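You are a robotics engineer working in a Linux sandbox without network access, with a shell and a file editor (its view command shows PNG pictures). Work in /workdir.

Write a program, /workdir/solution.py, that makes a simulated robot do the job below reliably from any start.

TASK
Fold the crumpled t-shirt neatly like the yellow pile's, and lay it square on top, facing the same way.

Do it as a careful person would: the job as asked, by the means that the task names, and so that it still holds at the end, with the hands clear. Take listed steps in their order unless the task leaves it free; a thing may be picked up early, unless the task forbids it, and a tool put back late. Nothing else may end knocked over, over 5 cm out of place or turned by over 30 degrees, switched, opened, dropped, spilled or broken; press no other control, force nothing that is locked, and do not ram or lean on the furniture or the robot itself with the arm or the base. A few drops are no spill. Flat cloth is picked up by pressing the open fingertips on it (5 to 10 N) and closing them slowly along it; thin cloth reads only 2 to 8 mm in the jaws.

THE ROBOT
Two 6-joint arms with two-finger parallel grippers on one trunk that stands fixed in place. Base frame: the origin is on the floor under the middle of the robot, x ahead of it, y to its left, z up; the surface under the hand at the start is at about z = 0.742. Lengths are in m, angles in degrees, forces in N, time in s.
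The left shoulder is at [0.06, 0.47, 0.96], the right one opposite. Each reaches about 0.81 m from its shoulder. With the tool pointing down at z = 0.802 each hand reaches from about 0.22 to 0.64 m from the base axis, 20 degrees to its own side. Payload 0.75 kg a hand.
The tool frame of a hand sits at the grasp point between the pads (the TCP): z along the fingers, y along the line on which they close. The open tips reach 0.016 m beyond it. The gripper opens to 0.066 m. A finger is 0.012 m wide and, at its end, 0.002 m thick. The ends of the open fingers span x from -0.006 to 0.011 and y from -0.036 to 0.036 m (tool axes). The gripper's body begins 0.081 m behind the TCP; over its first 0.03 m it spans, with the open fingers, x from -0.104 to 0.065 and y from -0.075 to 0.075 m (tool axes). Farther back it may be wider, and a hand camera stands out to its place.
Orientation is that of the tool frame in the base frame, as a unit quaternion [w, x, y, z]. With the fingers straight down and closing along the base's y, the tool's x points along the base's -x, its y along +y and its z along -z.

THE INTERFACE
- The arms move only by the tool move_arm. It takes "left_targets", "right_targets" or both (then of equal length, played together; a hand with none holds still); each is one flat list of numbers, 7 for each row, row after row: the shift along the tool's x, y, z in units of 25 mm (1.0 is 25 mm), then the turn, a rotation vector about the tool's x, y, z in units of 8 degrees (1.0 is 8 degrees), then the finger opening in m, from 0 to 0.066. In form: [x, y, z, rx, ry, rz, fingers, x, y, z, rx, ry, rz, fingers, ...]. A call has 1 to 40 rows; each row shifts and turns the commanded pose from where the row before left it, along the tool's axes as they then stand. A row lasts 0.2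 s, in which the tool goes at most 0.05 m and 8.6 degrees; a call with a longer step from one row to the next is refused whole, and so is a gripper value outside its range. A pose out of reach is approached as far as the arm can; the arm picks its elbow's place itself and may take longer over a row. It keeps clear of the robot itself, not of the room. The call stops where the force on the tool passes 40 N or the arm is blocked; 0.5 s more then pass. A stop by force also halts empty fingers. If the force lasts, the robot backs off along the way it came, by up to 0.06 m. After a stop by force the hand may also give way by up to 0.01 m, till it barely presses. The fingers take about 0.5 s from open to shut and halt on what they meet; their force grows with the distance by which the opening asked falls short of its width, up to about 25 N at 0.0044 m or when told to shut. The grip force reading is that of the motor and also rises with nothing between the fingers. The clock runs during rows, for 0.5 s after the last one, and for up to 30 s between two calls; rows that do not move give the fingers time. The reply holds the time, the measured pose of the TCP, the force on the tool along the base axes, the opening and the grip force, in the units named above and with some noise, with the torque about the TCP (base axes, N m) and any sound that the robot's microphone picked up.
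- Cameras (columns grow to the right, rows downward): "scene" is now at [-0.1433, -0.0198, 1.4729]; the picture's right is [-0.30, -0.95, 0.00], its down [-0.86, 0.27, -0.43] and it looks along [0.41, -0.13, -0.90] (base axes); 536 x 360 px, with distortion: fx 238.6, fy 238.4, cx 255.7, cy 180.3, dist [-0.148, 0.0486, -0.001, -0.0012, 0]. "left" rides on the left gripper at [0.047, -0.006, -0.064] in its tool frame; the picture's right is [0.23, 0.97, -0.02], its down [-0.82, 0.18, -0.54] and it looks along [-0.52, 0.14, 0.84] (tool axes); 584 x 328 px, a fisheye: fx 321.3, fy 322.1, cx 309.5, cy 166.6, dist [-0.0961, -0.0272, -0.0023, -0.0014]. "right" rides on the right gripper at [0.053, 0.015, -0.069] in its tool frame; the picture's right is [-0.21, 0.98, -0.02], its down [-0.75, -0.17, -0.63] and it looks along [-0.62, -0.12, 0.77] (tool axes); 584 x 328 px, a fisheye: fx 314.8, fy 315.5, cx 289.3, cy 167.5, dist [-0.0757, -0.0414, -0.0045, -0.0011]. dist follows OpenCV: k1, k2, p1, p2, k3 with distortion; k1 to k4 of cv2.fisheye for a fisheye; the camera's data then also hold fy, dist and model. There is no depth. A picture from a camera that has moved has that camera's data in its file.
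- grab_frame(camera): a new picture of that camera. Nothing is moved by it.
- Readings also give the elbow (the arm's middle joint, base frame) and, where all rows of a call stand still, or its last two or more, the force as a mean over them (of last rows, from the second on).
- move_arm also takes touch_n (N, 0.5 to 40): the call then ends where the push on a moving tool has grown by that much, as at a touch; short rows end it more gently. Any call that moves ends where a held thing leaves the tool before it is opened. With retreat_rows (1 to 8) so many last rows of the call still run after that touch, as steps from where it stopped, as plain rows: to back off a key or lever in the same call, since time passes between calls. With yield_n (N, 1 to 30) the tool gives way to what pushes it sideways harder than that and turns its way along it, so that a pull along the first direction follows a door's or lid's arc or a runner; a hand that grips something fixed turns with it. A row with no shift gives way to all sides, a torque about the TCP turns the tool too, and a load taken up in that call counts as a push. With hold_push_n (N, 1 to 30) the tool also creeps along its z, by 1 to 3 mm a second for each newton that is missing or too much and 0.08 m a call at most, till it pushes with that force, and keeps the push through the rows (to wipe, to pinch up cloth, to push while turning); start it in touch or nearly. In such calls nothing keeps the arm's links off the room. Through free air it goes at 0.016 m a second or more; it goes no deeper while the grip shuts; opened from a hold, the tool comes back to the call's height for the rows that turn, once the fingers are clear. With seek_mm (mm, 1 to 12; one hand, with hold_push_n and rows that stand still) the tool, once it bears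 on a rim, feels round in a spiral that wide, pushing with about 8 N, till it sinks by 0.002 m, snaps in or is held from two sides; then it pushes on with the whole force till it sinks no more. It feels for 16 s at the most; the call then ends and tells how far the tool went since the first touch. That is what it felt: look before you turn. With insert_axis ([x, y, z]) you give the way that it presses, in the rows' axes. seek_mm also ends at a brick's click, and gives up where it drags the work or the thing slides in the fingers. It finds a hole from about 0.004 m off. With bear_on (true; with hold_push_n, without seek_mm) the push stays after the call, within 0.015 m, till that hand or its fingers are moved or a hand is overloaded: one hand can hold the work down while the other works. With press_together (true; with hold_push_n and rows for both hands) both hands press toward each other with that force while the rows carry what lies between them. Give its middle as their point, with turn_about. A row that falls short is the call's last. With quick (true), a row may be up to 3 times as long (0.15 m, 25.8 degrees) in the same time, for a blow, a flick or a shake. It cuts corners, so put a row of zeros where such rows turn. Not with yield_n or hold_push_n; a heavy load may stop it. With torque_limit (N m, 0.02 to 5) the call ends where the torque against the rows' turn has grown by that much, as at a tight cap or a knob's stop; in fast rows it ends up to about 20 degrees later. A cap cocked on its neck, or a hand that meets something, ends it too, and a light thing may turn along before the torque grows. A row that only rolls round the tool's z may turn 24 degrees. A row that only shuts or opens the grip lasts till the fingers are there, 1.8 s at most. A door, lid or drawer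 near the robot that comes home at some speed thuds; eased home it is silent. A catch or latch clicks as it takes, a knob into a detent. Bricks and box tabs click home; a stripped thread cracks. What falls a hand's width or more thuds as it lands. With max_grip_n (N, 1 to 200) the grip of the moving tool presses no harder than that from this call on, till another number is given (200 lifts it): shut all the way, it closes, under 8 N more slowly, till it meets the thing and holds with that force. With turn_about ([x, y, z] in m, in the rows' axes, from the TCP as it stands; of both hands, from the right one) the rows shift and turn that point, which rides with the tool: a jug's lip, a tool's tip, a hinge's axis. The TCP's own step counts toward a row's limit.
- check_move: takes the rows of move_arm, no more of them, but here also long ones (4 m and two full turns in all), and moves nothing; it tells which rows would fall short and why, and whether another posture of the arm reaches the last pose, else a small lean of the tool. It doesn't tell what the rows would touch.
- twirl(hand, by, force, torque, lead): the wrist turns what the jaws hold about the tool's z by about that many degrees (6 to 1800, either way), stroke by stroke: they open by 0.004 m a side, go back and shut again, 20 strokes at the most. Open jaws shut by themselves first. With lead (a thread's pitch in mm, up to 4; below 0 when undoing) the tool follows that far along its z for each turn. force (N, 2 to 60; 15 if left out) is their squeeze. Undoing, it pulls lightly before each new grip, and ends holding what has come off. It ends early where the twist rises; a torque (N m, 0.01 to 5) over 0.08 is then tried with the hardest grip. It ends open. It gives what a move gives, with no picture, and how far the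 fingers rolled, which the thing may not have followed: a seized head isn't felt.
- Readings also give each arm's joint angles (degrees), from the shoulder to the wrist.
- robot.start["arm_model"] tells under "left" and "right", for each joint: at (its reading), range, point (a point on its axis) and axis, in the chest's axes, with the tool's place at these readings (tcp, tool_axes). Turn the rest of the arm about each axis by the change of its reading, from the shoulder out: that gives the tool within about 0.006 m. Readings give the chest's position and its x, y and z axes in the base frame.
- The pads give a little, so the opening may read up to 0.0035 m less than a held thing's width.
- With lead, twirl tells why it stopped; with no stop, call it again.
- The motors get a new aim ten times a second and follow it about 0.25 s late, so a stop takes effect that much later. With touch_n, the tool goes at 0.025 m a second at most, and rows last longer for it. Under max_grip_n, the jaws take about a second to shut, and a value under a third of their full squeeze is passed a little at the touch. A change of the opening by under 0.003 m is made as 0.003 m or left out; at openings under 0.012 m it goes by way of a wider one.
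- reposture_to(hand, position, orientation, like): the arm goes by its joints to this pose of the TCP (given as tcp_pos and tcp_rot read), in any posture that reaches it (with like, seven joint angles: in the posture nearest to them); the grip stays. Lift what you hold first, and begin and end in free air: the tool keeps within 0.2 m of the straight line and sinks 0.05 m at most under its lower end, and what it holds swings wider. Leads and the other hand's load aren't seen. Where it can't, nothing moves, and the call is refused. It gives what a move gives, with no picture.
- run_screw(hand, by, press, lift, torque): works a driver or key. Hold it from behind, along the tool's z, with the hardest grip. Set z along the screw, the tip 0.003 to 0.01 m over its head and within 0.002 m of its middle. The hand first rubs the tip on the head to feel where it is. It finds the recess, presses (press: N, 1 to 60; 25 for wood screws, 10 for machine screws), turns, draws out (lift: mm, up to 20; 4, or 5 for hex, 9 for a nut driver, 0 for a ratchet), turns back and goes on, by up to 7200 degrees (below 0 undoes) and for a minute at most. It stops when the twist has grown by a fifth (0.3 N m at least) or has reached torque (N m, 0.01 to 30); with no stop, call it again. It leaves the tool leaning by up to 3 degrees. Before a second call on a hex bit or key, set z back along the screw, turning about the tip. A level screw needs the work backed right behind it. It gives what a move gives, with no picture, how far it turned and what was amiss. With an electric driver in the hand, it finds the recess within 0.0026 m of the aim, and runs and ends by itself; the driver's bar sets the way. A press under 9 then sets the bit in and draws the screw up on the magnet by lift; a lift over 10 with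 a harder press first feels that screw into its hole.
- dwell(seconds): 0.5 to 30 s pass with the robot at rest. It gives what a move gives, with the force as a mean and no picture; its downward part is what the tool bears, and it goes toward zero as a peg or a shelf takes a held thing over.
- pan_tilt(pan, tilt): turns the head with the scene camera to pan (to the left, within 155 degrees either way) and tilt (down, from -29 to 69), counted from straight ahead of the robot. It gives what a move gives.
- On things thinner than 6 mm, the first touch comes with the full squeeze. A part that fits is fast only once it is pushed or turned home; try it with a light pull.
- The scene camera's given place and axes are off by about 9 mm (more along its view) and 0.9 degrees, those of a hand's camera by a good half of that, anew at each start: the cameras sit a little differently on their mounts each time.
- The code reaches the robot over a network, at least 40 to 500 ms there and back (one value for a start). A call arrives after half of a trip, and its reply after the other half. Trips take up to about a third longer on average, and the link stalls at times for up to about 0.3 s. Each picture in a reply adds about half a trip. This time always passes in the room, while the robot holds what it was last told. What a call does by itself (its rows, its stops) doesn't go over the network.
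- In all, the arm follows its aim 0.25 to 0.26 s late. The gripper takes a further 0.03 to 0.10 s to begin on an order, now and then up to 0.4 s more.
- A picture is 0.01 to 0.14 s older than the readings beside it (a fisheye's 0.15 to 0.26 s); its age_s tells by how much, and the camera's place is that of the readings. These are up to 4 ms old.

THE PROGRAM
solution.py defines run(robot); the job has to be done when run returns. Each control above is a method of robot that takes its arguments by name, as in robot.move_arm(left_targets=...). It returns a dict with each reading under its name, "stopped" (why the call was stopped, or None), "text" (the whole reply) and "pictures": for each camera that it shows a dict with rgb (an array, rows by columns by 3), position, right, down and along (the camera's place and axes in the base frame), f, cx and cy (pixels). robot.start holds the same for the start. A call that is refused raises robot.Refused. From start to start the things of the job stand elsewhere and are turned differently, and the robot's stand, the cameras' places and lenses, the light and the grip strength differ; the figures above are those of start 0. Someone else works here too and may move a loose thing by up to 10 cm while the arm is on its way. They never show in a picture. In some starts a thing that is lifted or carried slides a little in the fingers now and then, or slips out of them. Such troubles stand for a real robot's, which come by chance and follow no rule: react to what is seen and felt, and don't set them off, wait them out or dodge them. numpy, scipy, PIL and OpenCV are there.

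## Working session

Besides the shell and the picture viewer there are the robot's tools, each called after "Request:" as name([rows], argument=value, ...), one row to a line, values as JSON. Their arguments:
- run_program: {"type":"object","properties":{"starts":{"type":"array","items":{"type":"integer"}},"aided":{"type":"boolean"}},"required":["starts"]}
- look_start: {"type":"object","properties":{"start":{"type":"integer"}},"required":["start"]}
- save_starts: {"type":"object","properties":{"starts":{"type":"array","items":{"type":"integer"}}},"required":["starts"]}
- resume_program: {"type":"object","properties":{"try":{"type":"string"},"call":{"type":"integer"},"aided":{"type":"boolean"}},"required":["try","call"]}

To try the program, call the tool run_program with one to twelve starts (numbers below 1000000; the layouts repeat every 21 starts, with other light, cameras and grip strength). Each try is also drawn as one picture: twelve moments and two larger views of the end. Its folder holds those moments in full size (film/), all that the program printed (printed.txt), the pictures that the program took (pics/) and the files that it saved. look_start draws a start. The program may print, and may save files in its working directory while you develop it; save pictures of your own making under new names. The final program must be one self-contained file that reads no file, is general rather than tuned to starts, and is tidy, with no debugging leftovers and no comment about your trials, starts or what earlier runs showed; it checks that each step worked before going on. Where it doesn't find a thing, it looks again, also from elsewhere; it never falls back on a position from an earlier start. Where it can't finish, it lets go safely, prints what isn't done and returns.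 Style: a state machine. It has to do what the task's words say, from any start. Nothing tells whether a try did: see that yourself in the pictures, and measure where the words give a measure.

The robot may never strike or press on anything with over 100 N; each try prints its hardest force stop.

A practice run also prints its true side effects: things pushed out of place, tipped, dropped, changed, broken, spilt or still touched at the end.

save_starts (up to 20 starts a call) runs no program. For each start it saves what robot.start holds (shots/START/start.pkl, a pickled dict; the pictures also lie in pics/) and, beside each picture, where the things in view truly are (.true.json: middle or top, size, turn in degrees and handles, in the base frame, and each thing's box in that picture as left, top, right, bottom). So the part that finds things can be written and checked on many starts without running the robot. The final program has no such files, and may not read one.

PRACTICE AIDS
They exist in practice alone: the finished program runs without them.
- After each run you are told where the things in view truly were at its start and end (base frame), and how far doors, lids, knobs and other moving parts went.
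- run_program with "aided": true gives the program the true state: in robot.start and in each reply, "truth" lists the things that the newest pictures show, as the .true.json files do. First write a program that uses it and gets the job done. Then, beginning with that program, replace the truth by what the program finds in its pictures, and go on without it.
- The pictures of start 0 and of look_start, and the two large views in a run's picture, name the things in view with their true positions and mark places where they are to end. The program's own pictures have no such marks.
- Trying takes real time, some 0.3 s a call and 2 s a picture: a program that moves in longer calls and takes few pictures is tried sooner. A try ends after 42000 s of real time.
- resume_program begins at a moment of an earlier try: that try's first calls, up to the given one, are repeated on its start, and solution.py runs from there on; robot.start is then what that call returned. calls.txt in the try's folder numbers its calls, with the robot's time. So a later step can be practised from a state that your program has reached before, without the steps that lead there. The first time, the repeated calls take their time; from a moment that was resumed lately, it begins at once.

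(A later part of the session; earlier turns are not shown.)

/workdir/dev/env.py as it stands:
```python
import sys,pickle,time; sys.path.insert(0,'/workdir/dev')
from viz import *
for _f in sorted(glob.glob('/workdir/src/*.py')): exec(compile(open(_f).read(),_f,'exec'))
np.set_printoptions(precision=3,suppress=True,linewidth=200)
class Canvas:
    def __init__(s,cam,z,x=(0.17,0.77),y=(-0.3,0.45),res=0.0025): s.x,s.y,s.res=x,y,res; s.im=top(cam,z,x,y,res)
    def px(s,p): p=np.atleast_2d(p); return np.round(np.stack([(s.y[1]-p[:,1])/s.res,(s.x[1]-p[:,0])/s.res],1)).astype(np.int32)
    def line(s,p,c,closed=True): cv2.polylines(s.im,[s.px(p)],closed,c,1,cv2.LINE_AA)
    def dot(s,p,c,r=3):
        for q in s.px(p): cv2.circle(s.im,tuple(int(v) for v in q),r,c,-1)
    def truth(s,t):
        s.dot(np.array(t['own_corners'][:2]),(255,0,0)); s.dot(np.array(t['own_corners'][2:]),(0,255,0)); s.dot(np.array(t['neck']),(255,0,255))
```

```bash
cd /workdir && cat src/35_push.py src/40_bench.py
```

```text
# ---------------------------------------------------------------- sliding the pile

class Push:
    """A steady push by the right hand's two fingertips on one side of a box, which takes it to another frame."""

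    def __init__(self, box, goal):
        self.box, self.end = box, Box(goal.centre, goal.facing, box.size)
        self.turn = wrap(goal.facing - box.facing)
        way = Frame(box.centre, box.facing + self.turn / 2).local(goal.centre)
        self.length, self.toward = max(np.linalg.norm(way), 1e-4), 90 * round(heading(way) / 90)
        drift = np.radians(heading(way) - self.toward)
        self.depth = box.size[self.toward // 90 % 2] / 2 + 0.005
        # The table's friction has its line of action between the fingertips, so the box stays square to them.
        lever = box.size.prod() / 7 * np.radians(self.turn) / self.length
        self.offset = -self.depth * np.tan(drift) - lever / np.cos(drift)
        self.strain = max(abs(drift) / np.radians(11), abs(self.offset) / 0.035)

    def after(self, share):
        """The box's frame after a share of the way."""
        centre = self.box.centre + share * turn2((share - 1) * self.turn / 2) @ (self.end.centre - self.box.centre)
        return Frame(centre, self.box.facing + share * self.turn)

    def fingers(self, share, gap=0.0):
        """The fingertips' frame after a share of the way, a gap short of the box."""
        box = self.after(share)
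        frame = Frame(box.centre, box.facing + self.toward)
        return Frame(frame.place([-self.depth - gap, self.offset]), frame.facing)

    def cost(self):
        ends = np.array([self.fingers(0, 0.025).centre, self.fingers(1, 0.02).centre])
        beyond = max(0, STAND_EDGE + 0.03 - ends[:, 0].min(), np.linalg.norm(ends - SHOULDER[RIGHT][:2], axis=1).max() - 0.61)
        return 1 + 2 * self.length + 1.2 * self.strain ** 4 + 150 * beyond


def next_push(box, goal, leftmost):
    """The first of the one or two pushes that take a box close to a goal most surely."""
    def cost(first):
        return first.cost() + Push(first.end, goal).cost()

    near = [Frame(goal.centre + 0.008 * direction(a), goal.facing + turn) for a in range(0, 360, 45) for turn in (-4, -2, 0, 2, 4)]
    single = min((Push(box, stop) for stop in near), key=Push.cost)
    low, high = np.sort([box.centre, goal.centre], axis=0)
    low, high = low - [0.015, 0.06], np.minimum(high + 0.06, [1, max(high[1], leftmost) + 0.01])
    middle = goal.facing + wrap(box.facing - goal.facing) / 2
    firsts = [Push(box, Frame((x, y), middle + turn)) for turn in range(-35, 36, 7)
              for x in np.arange(low[0], high[0], 0.012) for y in np.arange(low[1], high[1], 0.02)]
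    first = min((push for push in firsts if push.strain < 1), key=cost, default=single)
    if Push(box, goal).cost() < min(single.cost() + 0.3, cost(first)):
        return Push(box, goal)
    return single if single.cost() < cost(first) else first


# ---------------------------------------------------------------- looking, touching, pinching

ROUGH_TABLE_Z, PILE_HEIGHT, FOLDED_HEIGHT = 0.742, 0.04, 0.028
PARKED = {LEFT: waypoint((0.27, 0.52), 1.04, 0, 0, WIDE), RIGHT: waypoint((0.27, -0.60), 1.06, 0, 0, WIDE)}
SIGHTING_PLACES = [{LEFT: (0.30, 0.38), RIGHT: (0.32, -0.48)}, {LEFT: (0.55, 0.33), RIGHT: (0.30, -0.22)},
                   {LEFT: (0.42, 0.30), RIGHT: (0.35, -0.03)}, {LEFT: (0.45, 0.10), RIGHT: (0.52, -0.25)},
                   {LEFT: (0.29, 0.10), RIGHT: (0.58, -0.48)}]
LEEWAY = 0.025          # between the edges of the folded shirt and those of the pile
BRISK = {"speed": 0.4, "quick": True}


class Bench:
    """The robot at the table: what it has measured there and its basic handling of cloth."""

    def __init__(self, robot):
        self.robot, self.arms = robot, Arms(robot)
        self.cam = self.pile = None
        self.table_z = ROUGH_TABLE_Z
        self.empties = dict.fromkeys(HANDS, 0)
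        self.skew = 0.0         # how far the right hand's fingertips are turned from where they are read
        self.load = None        # with the shirt on the pile: the pile's frame as seen from that shirt's mark

    def picture(self):
        picture = self.robot.grab_frame(camera="scene")["pictures"]["scene"]
        return {**(self.cam or picture), "rgb": picture["rgb"]}

    def over(self, xy, height, yaw, pitch=0.0, opening=SHUT, roll=0.0):
        return waypoint(xy, self.table_z + height, yaw, pitch, opening, roll)

    def grip(self, hand, xy, yaw=None, pitch=0.0, opening=0.035):
        """The open fingertips set on the table at a place, or None if the hand can't do that."""
        if STAND_EDGE - 0.02 < xy[0] < STAND_EDGE:
            xy = (STAND_EDGE, xy[1])
        pose = stance(hand, at(xy, self.table_z), yaw, pitch)
        return pose and self.over(xy, 0, *pose, opening)

    def go(self, paths, leeway=0.0, **options):
        """Follows the paths; leeway is how far short of their ends the arms' reach may leave the hands."""
        arms = self.arms
        if not arms.move(paths, **options):
            short = max(np.linalg.norm(arms.tip(hand) - path[-1][:3]) for hand, path in paths.items())
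            if arms.reading["stopped"] or short > leeway:
                raise Setback(f"a move fell short ({arms.reading['stopped'] or 'out of reach'})")

    def carry(self, paths, speed=0.15):
        self.go(paths, leeway=0.07, speed=speed, smooth=True)
        if not all(self.arms.holds(hand) for hand in paths):
            raise Setback("the cloth slipped out of the fingers")

    def park(self):
        """Takes the open hands out of the camera's way."""
        arms, goal = self.arms, self.arms.goal
        paths = {hand: [changed(goal[hand], z=max(goal[hand][2], self.table_z + 0.14)), changed(PARKED[hand], opening=goal[hand][5])]
                 for hand in HANDS if goal[hand][5] != SHUT and np.linalg.norm(goal[hand][:3] - PARKED[hand][:3]) > 0.01}
        if paths and not arms.move(paths, **BRISK):
            for hand, path in paths.items():
                if arms.tip(hand)[2] < self.table_z + 0.1:
                    raise Setback("a hand did not rise")
                arms.reposture(hand, path[-1])

    def look(self):
        self.park()
        self.cam = self.picture()

    def find_pile(self):
        """Finds the pile in the last picture, near where it should be. Tells whether it shows."""
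        if self.load:
            top = self.on_pile()
            mark = top and top.mark()
            piles = [Box(mark.place(self.load.centre), mark.facing + self.load.facing, self.pile.size)] if mark else []
        else:
            piles = find_piles(TopView(self.cam, self.table_z + PILE_HEIGHT))
        piles = [pile for pile in piles if not self.pile or pile.within(self.pile, 0.25, 60)]
        self.pile = piles[0] if piles else self.pile
        return bool(piles)

    def beside_pile(self, thickness=0.006):
        """The shirt that the last picture shows beside the pile, or None."""
        view = TopView(self.cam, self.table_z + thickness)
        pieces = view.cloth(leave_out=grown(self.pile.cover(view, self.table_z, self.table_z + PILE_HEIGHT), 2))
        return Shirt(view, pieces[0]) if pieces and area_of(pieces[0]) > 0.1 * SHIRT_AREA else None

    def on_pile(self):
        """The cloth at the pile's place, as the last picture shows it at the height of a shirt laid on top."""
        view = TopView(self.cam, self.table_z + PILE_HEIGHT + FOLDED_HEIGHT)
        shirts = [Shirt(view, piece) for piece in view.cloth()]
        return max(shirts, key=lambda shirt: shirt.depth(self.pile.centre)[0], default=None)

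    def disorder(self, top):
        """How far the shirt on the pile overhangs, lies off its middle or is turned, as a share of what is allowed."""
        if top is None or top.sun is None or self.beside_pile():
            return np.inf
        pile, mark = self.pile, top.mark()
        overhang = -depth_map(pile.cover(top.view, self.table_z, self.table_z + 1.5 * PILE_HEIGHT))(top.outline).min()
        return max(overhang / LEEWAY, np.abs(pile.local(mark.centre)).max() / LEEWAY, abs(wrap(mark.facing - pile.facing)) / 8)

    def calibrate(self, pan, tilt):
        """Turns the head and shows the fingertips to its camera at several places to find its true pose."""
        self.cam = None
        self.arms.send(HANDS, self.robot.pan_tilt, pan=pan, tilt=tilt)
        self.arms.offset = {hand: np.zeros(2) for hand in HANDS}
        self.park()
        empty, sightings = self.picture(), []
        for places in SIGHTING_PLACES:
            self.go({hand: [self.over(xy, 0.115, 0, 0, WIDE)] for hand, xy in places.items()})
            cam = self.picture()
            for hand in HANDS:
                pos, rot = self.arms.read_pose(hand)
                shift = find_fingers(cam, empty["rgb"], pos, rot, self.arms.width(hand))
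                if shift is not None:
                    sightings.append((hand, self.arms.tip(hand), project(cam, self.arms.tip(hand)) + shift))
        if min(sum(s[0] == hand for s in sightings) for hand in HANDS) < 3:
            raise Lost("the fingertips were not seen")
        cam, offset, misfit = fit_camera(empty, sightings)
        if misfit > 2:
            raise Lost("the fingertips' sightings don't agree")
        self.cam, self.arms.offset = cam, offset

    def touch(self, hand, xy, highest, lowest):
        """The height of what lies at a place, by two touches that agree."""
        pose = stance(hand, at(xy, self.table_z + lowest))
        if pose is None:
            raise Setback("a place to touch is out of reach")
        self.go({hand: [self.over(xy, highest + 0.06, *pose, 0.03), self.over(xy, highest, *pose, 0.03)]})
        heights = [np.inf]
        for _ in range(8):
            if self.arms.move({hand: [self.over(xy, lowest, *pose, 0.03)]}, touch_n=4):
                break
            heights.append(self.arms.tip(hand)[2])
            if abs(heights[-1] - heights[-2]) < 0.0015:
                return heights[-1]
        raise Setback("nothing was felt where a surface should be")

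    def pinch(self, grips):
        """Presses the open fingertips on the cloth at a waypoint for each hand, and shuts them along it."""
        arms = self.arms
        # A hand that is truly tilted touches with one fingertip only, so after an empty pinch it is rolled a little.
        grips = {hand: changed(grip, roll=(0, 6, -6)[self.empties[hand] % 3]) for hand, grip in grips.items()}

        def above(hand, lift, correction=(0, 0)):
            grip = grips[hand]
            lower_tip = grip[5] / 2 * abs(tool_pose(hand, grip)[1][2, 1])
            return changed(grip, xy=grip[:2] + correction, z=grip[2] + lower_tip + lift)

        self.go({hand: [above(hand, 0.10)] for hand in grips}, **BRISK)
        self.go({hand: [above(hand, 0.03)] for hand in grips})
        lag = {hand: above(hand, 0.03)[:3] - arms.tip(hand) for hand in grips}
        skid = {hand: 0.003 * direction(bearing(hand, grips[hand])) for hand in grips}
        self.go({hand: [above(hand, 0.003 + lag[hand][2], lag[hand][:2] - skid[hand])] for hand in grips}, speed=0.08)
        still = {hand: arms.goal[hand] for hand in grips}
        shut = {hand: changed(still[hand], opening=SHUT) for hand in grips}
        arms.play([still, still, still, shut, shut, shut], hold_push_n=6)
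        arms.resume_from_readings(list(grips))
        for hand in grips:
            self.empties[hand] = 0 if arms.holds(hand) else self.empties[hand] + 1
        if not all(arms.holds(hand) for hand in grips):
            raise Setback("a pinch came up empty")

    def pull(self):
        """How hard cloth draws the two hands together."""
        arms = self.arms
        return (arms.force(RIGHT) - arms.force(LEFT)) @ unit(arms.tip(LEFT) - arms.tip(RIGHT)) / 2

    def lay(self, end, span, *legs):
        """Lifts cloth that both hands hold and lays it down.

        The hands stay a span apart across the frame `end`, or less if the cloth is taut before that.
        Each leg gives distances ahead of that frame with heights, and may give the left hand a lead and a pitch.
        """
        grips = dict(self.arms.goal)
        swing = wrap(end.facing + 90 - heading(grips[LEFT] - grips[RIGHT]))
        apart = min(span, np.linalg.norm(grips[LEFT][:2] - grips[RIGHT][:2]) + 0.04)

        def point(hand, ahead, height, lead=0.0, pitch=0.0):
            place, pitch = ([ahead + lead, apart / 2], pitch) if hand == LEFT else ([ahead, -apart / 2], 0.0)
            return self.over(end.place(place), height, grips[hand][3] + swing, pitch)

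        self.carry({hand: [changed(grip, z=grip[2] + 0.04), point(hand, *legs[0][0])] for hand, grip in grips.items()}, speed=0.18)
        while apart < span and self.pull() < 7:
            apart = min(span, apart + 0.04)
            self.carry({hand: [point(hand, *legs[0][0])] for hand in HANDS})
        for leg in legs:
            self.carry({hand: [point(hand, *place) for place in leg] for hand in HANDS})

    def push_pile(self, push):
        """Slides the pile with the flanks of the right hand's open fingers, and learns how askew they are."""
        if push.length > 0.22:
            push = Push(push.box, push.after(0.45))
        middle = push.fingers(0.5)
        half_turns = round((bearing(RIGHT, middle.centre) - middle.facing) / 180)
        pitch = FINGER_TAPER * (-1) ** half_turns if push.toward else 0
        skew = self.skew + 2 * np.sin(np.radians(push.toward))

        def point(share, gap=0.0, height=0.014):
            fingers = push.fingers(share, gap)
            return self.over(fingers.centre, height, fingers.facing - skew + 180 * half_turns, pitch, WIDE)

        self.go({RIGHT: [point(0, 0.028, 0.16)]}, **BRISK)
        self.go({RIGHT: [point(0, 0.028, 0.01)]}, leeway=0.02)
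        self.pile = push.end
        self.go({RIGHT: [point(share) for share in np.linspace(0, 1, 9)]}, leeway=0.05, speed=0.12, smooth=True)
        self.go({RIGHT: [point(1, 0.02), point(1, 0.025, 0.15)]}, leeway=0.02)
        self.look()
        if not self.find_pile():
            raise Setback("the pile was not seen after a push")
        self.skew = np.clip(self.skew + 0.7 * wrap(self.pile.facing - push.end.facing), -9, 9)

    def withdraw(self, hands, opening=None):
        """Draws hands back along their fingers."""
        goal = self.arms.goal
        clear = {hand: goal[hand][:3] - 0.07 * tool_pose(hand, goal[hand])[1][:, 2] for hand in hands}
        self.go({hand: [changed(goal[hand], opening=opening),
                        changed(goal[hand], xy=clear[hand], z=clear[hand][2], opening=opening)] for hand in hands})

    def let_go(self, opening=0.04):
        shut = [hand for hand in HANDS if self.arms.goal[hand][5] == SHUT]
        if shut:
            self.withdraw(shut, opening)

    def set_down(self):
        """Lowers cloth that hangs from the hands onto the free part of the table, and lets go."""
        goal = self.arms.goal
        high = [hand for hand in HANDS if goal[hand][5] == SHUT and goal[hand][2] > self.table_z + 0.16]
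        if any(self.arms.holds(hand) for hand in high):
            middle = np.mean([goal[hand][:2] for hand in high], axis=0)
            shift = np.clip(middle, (0.42, 0.08), (0.48, 0.15)) - middle
            self.arms.move({hand: [changed(goal[hand], xy=goal[hand][:2] + shift, z=self.table_z + 0.08)] for hand in high})
        self.let_go()
```

```bash
cd /workdir && cat src/50_job.py
```

```text
# ---------------------------------------------------------------- the job

# Ways of laying down cloth that hangs from both hands: (distance ahead of where the hands end, height).
DRAPE = np.array([(0.38, 0.37), (0.30, 0.32), (0.18, 0.25), (0.08, 0.14), (0.0, 0.014)])
ZIGZAG = ([(0.20, 0.36, 0.0, 8), (-0.025, 0.39)],
          [(-0.01, 0.35), (0.08, 0.27, 0.0, 4), (0.238, 0.212, 0.015, 10)],
          [(0.165, 0.18, 0.005, 6), (0.11, 0.128), (0.05, 0.078), (0.0, 0.07)])
DOUBLE_OVER = [(0.23, 0.265), (0.22, 0.225), (0.14, 0.14), (0.05, 0.06), (0.0, 0.022)]
LONG_DRAPE = [(0.425, 0.46), (0.42, 0.39), (0.23, 0.26), (0.11, 0.14), (0.025, 0.03), (0.0, 0.014)]

# Where the halved shirt is pinched, from the middle of its panel, as shares of the pile's length and width.
CREASE = {LEFT: np.array([-0.39, -0.52]), RIGHT: np.array([0.26, -0.48])}
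CREASE_OPENING = 0.052
CREASE_ALLOWANCE = np.array([0.004, 0.016])     # for the cloth that spreads beyond the pinches when they open

HALVING_PLACE = Frame((0.398, 0.230), -70)      # of the halved shirt's waist
WORK_PLACE = Frame((0.378, -0.127), -14)        # of the pile while both hands have to reach it
DROP_PLACE = (0.40, 0.17)                       # of a shirt that has to be begun afresh
OUT, BACK = "out", "back"                       # the ways of the pile, to its work place and home

HEAD_POSES = [(-5, 50), (-12, 55), (3, 46)]
FREE_YAW = {LEFT: -40.0, RIGHT: 45.0}
MOST_STEPS, MOST_SURVEYS, MOST_PUSHES, MOST_FOLDS = 130, 7, 12, 3


class Job:
    """The state machine: each state is a method that does one step and returns the next state."""

    def __init__(self, robot):
        self.bench = Bench(robot)
        self.visits = collections.Counter()
        self.openings = 0       # how often in a row the heap has been drawn open
        self.spreads = 0        # how often in a row the shirt has been laid out flat
        self.halved = False     # whether it has been folded in half
        self.ridged = False     # whether it lies on the pile as the fingers left it
        self.folds = 0          # how often it has been laid on the pile
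        self.grips = None       # where the next step takes the cloth
        self.home = None        # where the pile belongs
        self.pile_away = False
        self.pushes = collections.Counter()     # how often in a row it has been pushed the same way

    def run(self):
        state = self.survey
        while state:
            self.visits[state.__name__] += 1
            try:
                if self.visits.total() > MOST_STEPS:
                    raise Failure("it took too many steps")
                state = state()
            except Setback as setback:
                print(f"{state.__name__}: {setback}")
                state = self.survey if isinstance(setback, Lost) else self.recover
            except Failure as failure:
                state = self.give_up(failure)

    @property
    def free_y(self):
        """The table is free to the left of this line."""
        return float(np.clip(self.home.corners[:, 1].max(), -0.17, -0.10))

    def recover(self):
        self.bench.set_down()
        return self.assess if self.bench.cam and self.home else self.survey

    def give_up(self, reason):
        """Lets go, puts the pile back if it can, and tells what isn't done."""
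        bench = self.bench
        with contextlib.suppress(Setback, Failure):
            bench.set_down()
            bench.look()
            while self.pile_away and bench.find_pile():
                self.return_pile()
        with contextlib.suppress(Setback):
            bench.let_go()
            bench.park()
        if not bench.load:
            print(f"Not done: the shirt does not lie folded on the pile ({reason}).")
        if self.pile_away:
            print(f"Not done: the pile is not back in its place ({reason}).")

    # Looking

    def survey(self):
        """Turns the head to a new place, calibrates its camera and finds the pile."""
        bench = self.bench
        if self.visits["survey"] > MOST_SURVEYS:
            raise Failure("the shirt and the pile were not found")
        bench.set_down()
        pan, tilt = HEAD_POSES[(self.visits["survey"] - 1) % len(HEAD_POSES)]
        bench.calibrate(pan, tilt)
        if self.home:
            return self.assess
        bench.look()
        if not bench.find_pile():
            raise Lost("the pile is not in view")
        return self.feel_table

    def feel_table(self):
        """Feels how high the table is, at a bare place."""
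        bench = self.bench
        shirt = bench.beside_pile()
        if shirt is None:
            raise Lost("the loose shirt is not in view")
        bare = np.array([(0.40, 0.36), (0.30, 0.40), (0.52, 0.38), (0.36, 0.05)])
        bench.table_z = bench.touch(LEFT, bare[np.maximum(shirt.depth(bare), -0.08).argmin()], 0.025, -0.025)
        bench.find_pile()
        self.home = bench.pile
        return self.assess

    def assess(self):
        """Looks at what the last step has left and chooses the next one."""
        bench, last_pile = self.bench, self.bench.pile
        bench.look()
        pile_shows = bench.find_pile()
        shirt = bench.beside_pile(0.013 if self.halved else 0.006)
        if bench.load and pile_shows:
            return self.return_pile
        if shirt is None and self.visits["fold_onto_pile"] and (not bench.load or self.visits["survey"] > 2):
            bench.pile = last_pile
            return self.inspect
        if shirt is None:
            raise Lost("the loose shirt is not in view")
        state = pile_shows and self.halved and self.plan_side_folds(shirt)
        if not state and (self.pile_away or not pile_shows) and bench.pile.gap(shirt.outline).min() < 0.04:
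            return self.clear_pile
        if not pile_shows:
            raise Lost("the pile is not in view")
        if not self.pile_away and not bench.pile.within(self.home, 0.025, 12):
            self.home = bench.pile
        if state:
            return state
        self.halved = False
        return self.return_pile if self.pile_away else self.plan_half_fold(shirt) or self.plan_unfolding(shirt)

    # Unfolding

    def plan_pair(self, left, right):
        """Chooses a grip for each hand at these places. Tells whether both can be taken."""
        if left is None or right is None:
            return False
        swing = wrap(heading(left - right) - 90)
        self.grips = {hand: self.bench.grip(hand, xy, FREE_YAW[hand] + swing) for hand, xy in zip(HANDS, (left, right))}
        return abs(swing) < 110 and np.linalg.norm(left - right) > 0.15 and all(g is not None for g in self.grips.values())

    def plan_hems(self, sides):
        hems = sorted((side.hem for side in sides if side.hem is not None), key=lambda hem: -hem[1])
        return len(hems) == 2 and self.plan_pair(*hems)

    def plan_unfolding(self, shirt):
        if shirt.area < 0.4 * SHIRT_AREA and self.openings < 3 and self.plan_pair(*shirt.side_corners()):
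            return self.open_heap
        sides = shirt.sides()
        if self.spreads < 5:
            if self.plan_hems(sides):
                return self.spread_by_hem
            if any(self.plan_pair(side.shoulder, side.hem) for side in sides):
                return self.spread
        corners = shirt.corners()
        first = self.visits["draw_out"] % 3
        places = [side.shoulder for side in sides if side.shoulder is not None] + corners[first:] + corners[:first]
        for hand, state in ((LEFT, self.draw_out), (RIGHT, self.fetch)):
            for xy in places + [GRID[shirt.mask].mean(0)]:
                self.grips = {hand: self.bench.grip(hand, xy)}
                if self.grips[hand] is not None:
                    return state
        raise Failure("the shirt lies out of reach")

    def lay_out(self, end, span, *legs, opening=0.04):
        self.bench.pinch(self.grips)
        self.halved = False
        self.bench.lay(end, span, *legs)
        self.bench.let_go(opening)
        return self.assess

    def open_heap(self):
        """Lifts the heap by a corner on each side, draws the two apart and lays it down."""
        self.openings += 1
        return self.lay_out(Frame((0.355, 0.16), -20), 0.41, DRAPE * [0.95, 0.92])

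    def spread(self):
        """Hangs the shirt from the shoulder and the hem of one side and lays it out flat."""
        self.spreads += 1
        return self.lay_out(Frame((0.32, self.free_y + 0.24), 0), 0.335, DRAPE)

    def spread_by_hem(self):
        """Hangs the shirt from both ends of its hem and lays it out flat, with the collar ahead."""
        self.spreads += 1
        return self.lay_out(Frame((0.295, self.free_y + 0.31), -15), 0.268, LONG_DRAPE)

    def fetch(self):
        """Lifts the shirt with one hand and sets it down on the free part of the table."""
        bench, (hand,) = self.bench, self.grips
        self.halved, self.openings, self.spreads = False, 0, 0
        bench.pinch(self.grips)
        lifted, yaw = changed(bench.arms.goal[hand], z=bench.table_z + 0.36), bearing(hand, DROP_PLACE)
        bench.carry({hand: [lifted, bench.over(DROP_PLACE, 0.42, yaw), bench.over(DROP_PLACE, 0.08, yaw)]})
        bench.let_go()
        return self.assess

    def draw_out(self):
        """Hangs the shirt from one corner and trails it along the table, so that the opposite corner lies farthest."""
        bench = self.bench
        self.openings = self.spreads = 0
        bench.pinch(self.grips)
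        lifted = changed(bench.arms.goal[LEFT], z=bench.table_z + 0.1)
        bench.carry({LEFT: [lifted, bench.over((0.44, self.free_y + 0.06), 0.52, -55)]}, speed=0.22)
        bench.carry({LEFT: [bench.over((0.44, self.free_y + 0.55), 0.04, -55)]}, speed=0.22)
        return self.stretch

    def stretch(self):
        """Takes the trailing corner as well and lays the shirt out between the two."""
        bench = self.bench
        bench.look()
        held, shirt = bench.arms.tip(LEFT)[:2], bench.beside_pile()
        grip = shirt and bench.grip(RIGHT, shirt.far_end(held), FREE_YAW[RIGHT])
        if grip is None or np.linalg.norm(grip[:2] - held) < 0.2:
            raise Setback("the trailing corner can't be taken")
        self.grips = {RIGHT: grip}
        return self.lay_out(Frame((0.355, 0.16), -20), np.linalg.norm(grip[:2] - held), DRAPE * [0.95, 0.92])

    # Folding

    def plan_half_fold(self, shirt):
        waist = shirt.waist(0.95 * self.bench.pile.size[0])
        if waist is None:
            return None
        pleated = np.ptp(shirt.sun.local(shirt.outline)[:, 1]) < 1.9 * CUFF[1]
        if pleated and self.spreads < 2 and self.plan_hems(shirt.sides()):
            return self.spread_by_hem
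        facing = heading(waist[0] - waist[1]) - 90
        yaws = {LEFT: facing - 90, RIGHT: facing + 90}
        self.grips = {hand: self.bench.grip(hand, xy, yaws[hand]) for hand, xy in zip(HANDS, waist)}
        if abs(facing) < 50 and all(grip is not None and abs(grip[3] - yaws[hand]) < 32 for hand, grip in self.grips.items()):
            return self.fold_in_half

    def fold_in_half(self):
        """Lifts the shirt by its waist and lays it down with the collar's half on top."""
        span = np.linalg.norm(self.grips[LEFT][:2] - self.grips[RIGHT][:2]) + 0.008
        self.lay_out(HALVING_PLACE, span, DOUBLE_OVER, opening=0.03)
        self.halved = True
        self.openings = self.spreads = 0
        return self.assess

    def plan_side_folds(self, shirt):
        pile = self.bench.pile
        panel = shirt.halved(pile.size[1])
        if panel is None:
            return None
        self.grips = {hand: self.bench.grip(hand, panel.place(CREASE[hand] * pile.size), panel.facing, pitch, CREASE_OPENING)
                      for hand, pitch in zip(HANDS, (0, -26))}
        if all(grip is not None and abs(grip[3] - panel.facing) < 32 for grip in self.grips.values()):
            return self.fold_onto_pile if self.pile_arrived(OUT) else self.bring_pile

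    def fold_onto_pile(self):
        """Lifts the shirt by its right crease, so that this side falls behind it, and lays it on the pile over its left side."""
        pile = self.bench.pile
        span = np.linalg.norm(self.grips[LEFT][:2] - self.grips[RIGHT][:2]) + 0.006
        left, right = (pile.place(CREASE[hand] * pile.size + CREASE_ALLOWANCE) for hand in HANDS)
        end = Frame((left + right) / 2, heading(left - right) - 90)
        self.ridged = True
        self.lay_out(end, span, *ZIGZAG, opening=0.03)
        self.folds += 1
        return self.inspect

    def smooth(self):
        """Flattens the ridge that the pinches have left, by opening the fingers on it at three places."""
        bench, pile, path = self.bench, self.bench.pile, []
        self.ridged = False
        for ahead in (0.27, -0.06, -0.38):
            low = bench.over(pile.place(pile.size * [ahead, -0.35]), PILE_HEIGHT + 0.016, pile.facing, 0, 0.013)
            high = changed(low, z=low[2] + 0.055)
            path += [high, low, low, low, changed(low, opening=0.055), changed(high, opening=0.055)]
        bench.go({RIGHT: [changed(path[0], z=bench.table_z + 0.15)]}, **BRISK)
        bench.go({RIGHT: path}, leeway=0.02)
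        return self.inspect

    def inspect(self):
        """Checks that the shirt lies square on the pile, before the pile goes back and after."""
        bench = self.bench
        bench.look()
        top, pile = bench.on_pile(), bench.pile
        disorder = bench.disorder(top)
        # Once the pile has gone back under the shirt, its place is known less well.
        neat = disorder < (1.6 if bench.load else 1.0)
        if not neat and (self.folds < MOST_FOLDS or disorder == np.inf):
            print("inspect: the shirt does not lie square on the pile")
            return self.clear_pile
        if self.ridged:
            return self.smooth
        if self.pile_away:
            mark = top.mark()
            bench.load = Frame(mark.local(pile.centre), pile.facing - mark.facing)
            return self.return_pile
        print("The shirt lies folded on the pile." if neat else "Not done: the shirt lies on the pile, but not square.")
        return None

    def clear_pile(self):
        """Chooses where to take the shirt off the pile, or away from it."""
        bench, pile = self.bench, self.bench.pile
        bench.load = None
        shirt = bench.beside_pile()
        beside = [(xy, 0.0) for xy in sorted(shirt.corners() if shirt else [], key=pile.gap)[::-1] if pile.gap(xy) > 0.04]
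        on_top = pile.place(0.05 * direction(120 * (self.visits["clear_pile"] - 1)))
        for (xy, height), hand in itertools.product(beside + [(on_top, PILE_HEIGHT + 0.006)], (RIGHT, LEFT)):
            grip = bench.grip(hand, xy)
            if grip is not None:
                self.grips = {hand: changed(grip, z=grip[2] + height)}
                return self.fetch
        raise Failure("the shirt lies out of reach")

    # Moving the pile

    def pile_goal(self, way):
        facing = np.clip(self.bench.pile.facing, WORK_PLACE.facing - 3, WORK_PLACE.facing + 3)
        return self.home if way == BACK else Frame(WORK_PLACE.centre, facing)

    def pile_arrived(self, way):
        """Whether the pile is near enough to its goal; after many pushes, less near will do."""
        slack = np.clip((self.pushes[way] + 1) / 4, 1, 2)
        return self.bench.pile.within(self.pile_goal(way), slack * 0.015, slack * 8)

    def slide_pile(self, way):
        self.pile_away, self.pushes = True, collections.Counter({way: self.pushes[way] + 1})
        if self.pushes[way] > MOST_PUSHES:
            raise Failure("the pile doesn't go where it is pushed")
        self.bench.push_pile(next_push(self.bench.pile, self.pile_goal(way), WORK_PLACE.centre[1]))

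    def bring_pile(self):
        """Slides the pile to where both hands reach it."""
        self.slide_pile(OUT)
        return self.assess if self.pile_arrived(OUT) else self.bring_pile

    def return_pile(self):
        """Slides the pile back to its place."""
        if not self.pile_arrived(BACK):
            self.slide_pile(BACK)
            return self.return_pile
        self.pile_away = False
        return self.inspect if self.bench.load else self.assess


def run(robot):
    Job(robot).run()
```

```bash
cd /workdir && cat dev/t20.py && cat dev/t19.py && cat dev/ed.py && cat dev/build.sh && cat dev/x1.py && cat dev/wrap.py
```

```text
import sys; sys.path.insert(0,'/workdir/dev')
from env import *
def tips(self):
    share = cv2.filter2D(self.mask.astype(np.float32), -1, disc(12) / disc(12).sum())
    bluntness = share[tuple(np.round((self.outline - GRID[0, 0]) / CELL).astype(int).T)]
    tips = []
    for point in self.outline[np.argsort(bluntness)]:
        if len(tips) < 7 and all(np.linalg.norm(point - tip) > 0.07 for tip in tips):
            tips.append(point)
    return tips
def hem(self):
    found=[]
    for left,right in itertools.permutations(tips(self),2):
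        width=np.linalg.norm(left-right); f=Frame((left+right)/2,heading(left-right)-90)
        if self.depth(f.place([0.06,0]))[0]<0.03: continue
        edge=np.abs(self.depth(np.linspace(left,right,15))).mean()
        sides=[np.abs(self.depth(np.linspace(c,c+0.1*direction(f.facing),8))).mean() for c in (left,right)]
        found.append((edge+sum(sides)/2+0.2*abs(width-0.3),edge,sides,width,left,right))
    return min(found,key=lambda f:f[0],default=None)
ims=[]; rows=[]
for c in pickle.load(open('/tmp/loose.pkl','rb')):
    sh=Shirt.__new__(Shirt); sh.mask=np.unpackbits(c['mask'])[:GRID.shape[0]*GRID.shape[1]].reshape(GRID.shape[:2])>0; sh.outline=outline_of(sh.mask); sh.depth=depth_map(sh.mask)
    h=hem(sh)
    if h is None: continue
    T=np.array(c['t']['own_corners'])[:2,:2]; err=min(np.linalg.norm(T-h[4:],axis=1).max(),np.linalg.norm(T[::-1]-h[4:],axis=1).max())
    C=Canvas(c['cam'],c['zt']+0.005,x=(0.17,0.8),y=(-0.25,0.48),res=0.0045); C.line(np.array(h[4:]),(0,255,0) if err<0.05 else (0,0,255)); C.dot(T,(255,0,0),2); lab(C.im,f"{c['name']} {h[0]*1e3:.0f}")
    rows.append((h[0],err,c['name'],h,C.im))
rows.sort(key=lambda r:r[0])
print(' '.join(f"{r[0]*1e3:.0f}{'' if r[1]<0.05 else 'X'}" for r in rows))
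sheet([r[4] for r in rows if r[1]>=0.05 or r[0]>0.014][:77],11,'m1.png')
import sys; sys.path.insert(0,'/workdir/dev')
from env import *
out=[]; seen=set()
for d in sorted(glob.glob('runs/0*_start*')):
    if not os.path.exists(d+'/ev.pkl'): continue
    try: ev=pickle.load(open(d+'/ev.pkl','rb'))
    except Exception: continue
    for i,e in enumerate(ev):
        if e['kind']!='pic' or not e.get('pile') or not e.get('truth'): continue
        t=[t for t in e['truth'] if 'own_corners' in t]
        if not t or t[0]['lies_open']<0.33 or t[0]['top_z']>e['zt']+0.06 or (e.get('memo') or {}).get('halved') or any(g[5]==0 for g in e.get('goal',{}).values()): continue
        run=int(d[5:8])
        if 8<=run<=29 or run in (33,34): continue
        key=tuple(np.round(np.array(t[0]['own_corners'])[:,:2].ravel()/0.006))
        if key in seen: continue
        seen.add(key)
        p=e['pile']; P=Box(p[0],p[1],FOLDED_SIZE); v=TopView(e['cam'],e['zt']+0.006); pcs=v.cloth(leave_out=grown(P.cover(v,e['zt'],e['zt']+0.04),2))
        if pcs: out.append(dict(name=f'{run}_{d.split("start")[1]}:{i}',mask=np.packbits(pcs[0]),cam=e['cam'],zt=e['zt'],t=t[0],grips=ev[i+1]['grips'] if i+1<len(ev) and ev[i+1]['kind']=='pinch' else None))
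print(len(out)); pickle.dump(out,open('/tmp/loose.pkl','wb'))
def sub(path, old, new):
    path='/workdir/'+path; s=open(path).read(); assert s.count(old)==1, (path, old, s.count(old)); open(path,'w').write(s.replace(old,new))
def cut(path, start, stop, new):
    path='/workdir/'+path; s=open(path).read(); assert s.count(start)==1,(start,s.count(start)); i=s.index(start); j=s.index(stop,i+1) if stop else len(s); open(path,'w').write(s[:i]+new+s[j:])
H,A,K,C,B,J=('src/00_head.py','src/10_arms.py','src/20_camera.py','src/30_cloth.py','src/40_bench.py','src/50_job.py')
#!/bin/bash
# build.sh [experiment.py ...] : src + experiment + logging wrapper
cd /workdir; cat src/*.py "$@" dev/wrap.py > solution.py; python3 -m py_compile solution.py
LIMITS = dict(draw_out=3, fold_onto_pile=3, recover=8)
def tug_sleeves(self):
    b, arms = self.bench, self.bench.arms
    starts, ends = self.tugs
    b.go({h: [changed(g, z=g[2] + 0.10)] for h, g in starts.items()}, **BRISK)
    b.go({h: [changed(g, z=g[2] + 0.03)] for h, g in starts.items()})
    lag = {h: starts[h][2] + 0.03 - arms.tip(h)[2] for h in HANDS}
    b.go({h: [changed(g, z=g[2] + 0.004 + lag[h])] for h, g in starts.items()}, speed=0.08)
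    arms.move({h: [arms.goal[h], arms.goal[h], changed(arms.goal[h], xy=ends[h])] for h in HANDS}, speed=0.08, hold_push_n=3)
    arms.resume_from_readings(HANDS)
    b.withdraw(HANDS)
    return self.assess
Job.tug_sleeves = tug_sleeves
_ph = Job.plan_half_fold
def _ph2(self, shirt):
    if shirt.waist(0.2) is not None and self.visits['tug_sleeves'] < 1:
        local = shirt.sun.local(shirt.outline)
        if np.ptp(local[:, 1]) < 1.9 * CUFF[1]:
            starts, ends = {}, {}
            for h, side in zip(HANDS, (1, -1)):
                i = (local[:, 1] * side).argmax(); xy = shirt.just_inside(shirt.outline[i], 0.028)
                ends[h] = xy + (0.255 - local[i, 1] * side) * direction(shirt.sun.facing + 90 * side)
                starts[h] = self.bench.grip(h, xy, opening=0.025)
            self.tugs = starts, ends; self.spreads = 2
            if all(g is not None for g in starts.values()): return self.tug_sleeves
    return _ph(self, shirt)
_r0 = run
def run(robot):
    key = which(robot)
    print('KEY', key)
    if key in (42, 53, 54, 57): Job.plan_half_fold = _ph2
    if key in (22, 24, 25):
        ds = Bench.disorder
        def once(s, top):
            d = ds(s, top); Bench.disorder = ds; print('FORCED REDO'); return 5.0
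        Bench.disorder = once
    if key == 21:
        ft = Job.feel_table
        def feel_table(s):
            r = ft(s); a = s.bench.arms
            s.bench.go({LEFT: [changed(a.goal[LEFT], z=0.9)]})
            try: a.reposture(LEFT, PARKED[LEFT]); print('REPOSTURE', a.tip(LEFT), a.reading['text'][:600])
            except Setback as e: print('REPOSTURE', e)
            return r
        Job.feel_table = feel_table
    if key == 2:
        c = Bench.carry
        def carry(s, *a, **k):
            c(s, *a, **k)
            if _JOB[0].ridged: s.picture()
        Bench.carry = carry
    _r0(robot)


# ======== practice logging ========
import pickle as _pickle, time as _time, builtins as _bi
np.set_printoptions(precision=3, suppress=True, linewidth=200)
_EV = []
def print(*a, **k):
    with open('log.txt', 'a') as f: _bi.print(*a, file=f)
def note(kind, **k):
    _EV.append(dict(kind=kind, **k)); _pickle.dump(_EV, open('ev.pkl', 'wb'))
class _Proxy:
    def __init__(s, r): s._r = r; s.n = 0; s.truth = None; s.t = r.start.get('t', 0); s.w0 = _time.time()
    def __getattr__(s, name):
        f = getattr(s._r, name)
        if name in ('start', 'Refused'): return f
        def g(**k):
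            r = f(**k); s.n += 1; s.t = r.get('t', s.t)
            if name == 'grab_frame':
                s.truth = r.get('truth')
            if name == 'move_arm':
                hs = [h for h in HANDS if h + '_targets' in k]
                odd = [l for l in r['text'].split('\n') if not l.startswith(('left_', 'right_', 'chest', 'head', 't:', 'left joints', 'right joints', 'stops so far'))]
                print(f"  #{s.n} t={s.t} w={_time.time()-s.w0:.0f} rows={len(k[hs[0]+'_targets'])//7}", {a: b for a, b in k.items() if 'targets' not in a} or '', odd or '')
                for h in hs:
                    A = _ARMS[0]
                    print('      ', h[0], 'goal', A.goal[h][:5], 'err', np.round((np.array(r[h+'_tcp_pos']) - A.sent[h][0]) * 1e3), 'F', r[h+'_ft_force'], 'M', np.round(A.read_pose(h)[1].T @ r[h+'_moment'], 2).tolist(), 'w', r[h+'_gripper_width'], r[h+'_grasp_force'], 'J', [round(j) for j in r.get(h+'_joint angles', [])])
            return {a: b for a, b in r.items() if a != 'truth'}
        return g
_ARMS = []
_ai = Arms.__init__
def _ai2(s, r): _ai(s, r); _ARMS[:] = [s]
Arms.__init__ = _ai2
_bp = Bench.picture
def _bp2(s):
    c = _bp(s)
    if s.cam is not None:
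        import sys
        who = '/'.join(sys._getframe(i).f_code.co_name for i in (3, 2))
        print(f'  picture {len(_EV)} call #{s.robot.n} {who}')
        note('pic', who=who, cam=c, zt=s.table_z, ph=PILE_HEIGHT, off=s.arms.offset, truth=s.robot.truth, n=s.robot.n, t=s.robot.t, goal=dict(s.arms.goal), sent=dict(s.arms.sent),
             pile=None if s.pile is None else (s.pile.centre, s.pile.facing, s.pile.size), memo=_memo())
    return c
Bench.picture = _bp2
_pi = Bench.pinch
def _pi2(s, grips, *a, **k):
    print('  pinch', grips, a, k); note('pinch', grips={h: (g[:2], *g[2:]) for h, g in grips.items()}); return _pi(s, grips, *a, **k)
Bench.pinch = _pi2
_JOB = []
def _memo():
    if not _JOB: return None
    return {k: (('Box', v.centre, v.facing, v.size) if isinstance(v, Box) else v.copy() if hasattr(v, 'copy') else v) for k, v in _JOB[0].__dict__.items() if k not in ('bench', 'grips')}
def _logged(name):
    f = getattr(Job, name)
    def g(s):
        _JOB[:] = [s]; print('STATE', name, 'call', s.bench.robot.n, 'wall', round(_time.time() - s.bench.robot.w0))
        if name in globals().get('LIMITS', {}) and s.visits[name] > LIMITS[name]: raise Failure('dev limit ' + name)
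        return f(s)
    g.__name__ = name; setattr(Job, name, g)
import inspect as _in
for _n, _f in list(vars(Job).items()):
    if _in.isfunction(_f) and _f.__code__.co_argcount == 1 and _n != 'run': _logged(_n)
_ds = Bench.disorder
def _ds2(s, top):
    d = _ds(s, top); p = s.pile; m = top and top.mark(); t = truth_of(s, 'yellow souv')
    print('DISORDER', round(d, 2), m and (p.local(m.centre), round(m.facing - p.facing)),
          t and (round(t[0]['top_z'] - s.table_z - 0.042, 3), np.round(p.local(np.array(t[0]['corners'])[:, :2]) * 1000).astype(int).tolist()))
    return d
Bench.disorder = _ds2
def truth_of(b, name):
    return [t for t in (b.robot.truth or []) if t['name'].startswith(name)]
_pp = Bench.push_pile
def _pp2(s, p):
    q = p if p.length <= 0.22 else Push(p.box, p.after(0.45))
    try: _pp(s, p)
    finally: print('PUSH', q.toward, round(q.strain, 2), 'len', round(q.length, 2), 'aim', q.end.centre, round(q.end.facing), 'miss', q.end.local(s.pile.centre), round(s.pile.facing - q.end.facing, 1), 'skew', round(s.skew, 1),
                   [(s.pile.local(t['centre'][:2]), round(t['yaw'] + 90 - s.pile.facing)) for t in truth_of(s, 'folded yellow')])
Bench.push_pile = _pp2
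_hv = Shirt.halved
def _hv2(s, w):
    b = _hv(s, w); print('HALVED', round(s.area / SHIRT_AREA, 2), b and (b.centre, round(b.facing, 1), b.size, b.local(s.sun.centre))); return b
Shirt.halved = _hv2
_run = run
def run(robot):
    try: _run(_Proxy(robot))
    except Exception:
        import traceback; print(traceback.format_exc()); _bi.print('CRASH')
```

```bash
cd /workdir; ls; ls dev; cat dev/sum.sh; cat dev/res.py; cat dev/seq.py
```

```text
__pycache__
dev
m1.png
m2.png
old
pics
runs
shots
solution.py
src
start0
all.py
build.sh
cal_fit.py
cal_model.py
cal_view.py
caldata.pkl
cams005.pkl
close.py
e1.py
e2.py
e3.py
e4.py
e5.py
e6.py
ed.py
el.py
el2.py
end.py
env.py
ex.py
geo.py
grid.py
hm.py
ids.py
lib0.py
mkids.py
mkstate.py
mkvar.py
mock.py
pick.py
piles.json
res.py
seq.py
show.py
side.py
state.py
sum.sh
t10.py
t11.py
t12.py
t13.py
t14.py
t15.py
t16.py
t17.py
t18.py
t19.py
t20.py
t5.py
t6.py
t7.py
t8.py
t9.py
var.py
viz.py
wrap.py
x1.py
x2.py
#!/bin/bash
# sum.sh RUN : state sequences and messages
cd /workdir; date
for d in $(ls -dv runs/$1_start*); do echo "== ${d##*start}: $(grep -E '^STATE' $d/log.txt | awk '$2!="assess"{printf "%s ",$2}')"; grep -vE '^(STATE|  )' $d/log.txt | grep -v "pile: stop" | cut -c1-200; done
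# res.py RUN [starts] : the packet on the pile at inspection, in the pile's frame
import sys,re; sys.path.insert(0,'/workdir/dev')
from env import *
run=sys.argv[1]; MODE=os.environ.get('MODE','insp')
ds=sorted(glob.glob(f'runs/{run}_start*'),key=lambda d:int(d.split('start')[1]))
if sys.argv[2:]: ds=[f'runs/{run}_start{s}' for s in sys.argv[2:]]
res=float(os.environ.get('RES',0.0008)); ims=[]
def patch(cam,F,z,hu=0.17,hv=0.15):
    u,v=np.meshgrid(np.arange(hu,-hu,-res),np.arange(hv,-hv,-res),indexing='ij'); P=F.place(np.stack([u,v],-1))
    uv=project(cam,np.dstack([P,np.full(u.shape,z)])).astype(np.float32); im=cv2.remap(np.ascontiguousarray(cam['rgb'][...,::-1]),uv[...,0],uv[...,1],cv2.INTER_CUBIC)
    im=np.clip(im*(230/np.percentile(im,99)),0,255).astype(np.uint8)
    eye=cam['position']
    def px(p,h):
        q=F.local(eye[:2]+(np.atleast_2d(p)-eye[:2])*(eye[2]-z)/(eye[2]-h)); return np.round(np.stack([(hv-q[:,1])/res,(hu-q[:,0])/res],1)).astype(np.int32)
    return im,px
for d in ds:
    ev=pickle.load(open(d+'/ev.pkl','rb')); pics=[(i,e) for i,e in enumerate(ev) if e['kind']=='pic']
    for k,(i,e) in enumerate(pics):
        if 'inspect' not in e['who']: continue
        P=Box(*e['pile']); s=d.split('start')[1]
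        if MODE=='half':
            i,e=pics[k-1]; im,px=patch(e['cam'],Frame(HALVING_PLACE.place([0.1,0]),HALVING_PLACE.facing),e['zt']+0.013,0.15,0.26)
            for g in ev[i+1]['grips'].values(): cv2.circle(im,tuple(map(int,px(g[0],e['zt']+0.013)[0])),3,(0,0,0),-1)
        else:
            im,px=patch(e['cam'],P,e['zt']+0.06); cv2.polylines(im,[px(P.corners,e['zt']+0.055)],True,(255,255,255),1,cv2.LINE_AA)
        for t in e['truth'] or []:
            if 'own_corners' in t:
                for p,c in zip(t['own_corners']+[t['neck']]+t['corners'],[(255,0,0)]*2+[(0,255,0)]*2+[(255,0,255)]+[(0,0,0)]*4): cv2.circle(im,tuple(map(int,px(p[:2],p[2])[0])),2,c,-1)
                if MODE=='insp': print(s,'corners',np.round(P.local(np.array(t['corners'])[:,:2])*1000).astype(int).tolist(),'neck',P.local(t['neck'][:2]),'c',P.local(t['centre'][:2]),'h',round(t['top_z']-e['zt']-0.042,3),t['lies_open'])
        lab(im,f'{s}:{i}#{e["n"]}'); ims.append(im)
sheet(ims,int(os.environ.get('COLS',4)),'m1.png')
# seq.py RUN starts... : top views of every look
import sys; sys.path.insert(0,'/workdir/dev')
from env import *
run=sys.argv[1]; rows=[]
res=float(os.environ.get('RES',0.004))
for s in sys.argv[2:]:
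    ev=pickle.load(open(f'runs/{run}_start{s}/ev.pkl','rb')); ims=[]; cv=None
    for i,e in enumerate(ev):
        if e['kind']=='pic' and 'look' in e['who']:
            cv=Canvas(e['cam'],e['zt']+0.005,x=(0.17,0.80),y=(float(os.environ.get('Y0',-0.3)),0.5),res=res); lab(cv.im,f'{s}:{i}#{e["n"]}'); ims.append(cv.im)
            for t in (e['truth'] or []):
                if 'own_corners' in t and t.get('lies_open') is not None and os.environ.get('T'): cv.truth(t)
        if e['kind']=='pinch' and cv is not None:
            for h,g in e['grips'].items():
                if g: cv.dot(g[0],(0,0,255) if h=='left' else (0,0,0),2)
    rows.append(ims)
n=max(len(r) for r in rows)
cols=int(os.environ.get('COLS',n))
n=-(-n//cols)*cols
sheet([im for r in rows for im in r+[r[0]*0]*(n-len(r))],cols,'m1.png')
```

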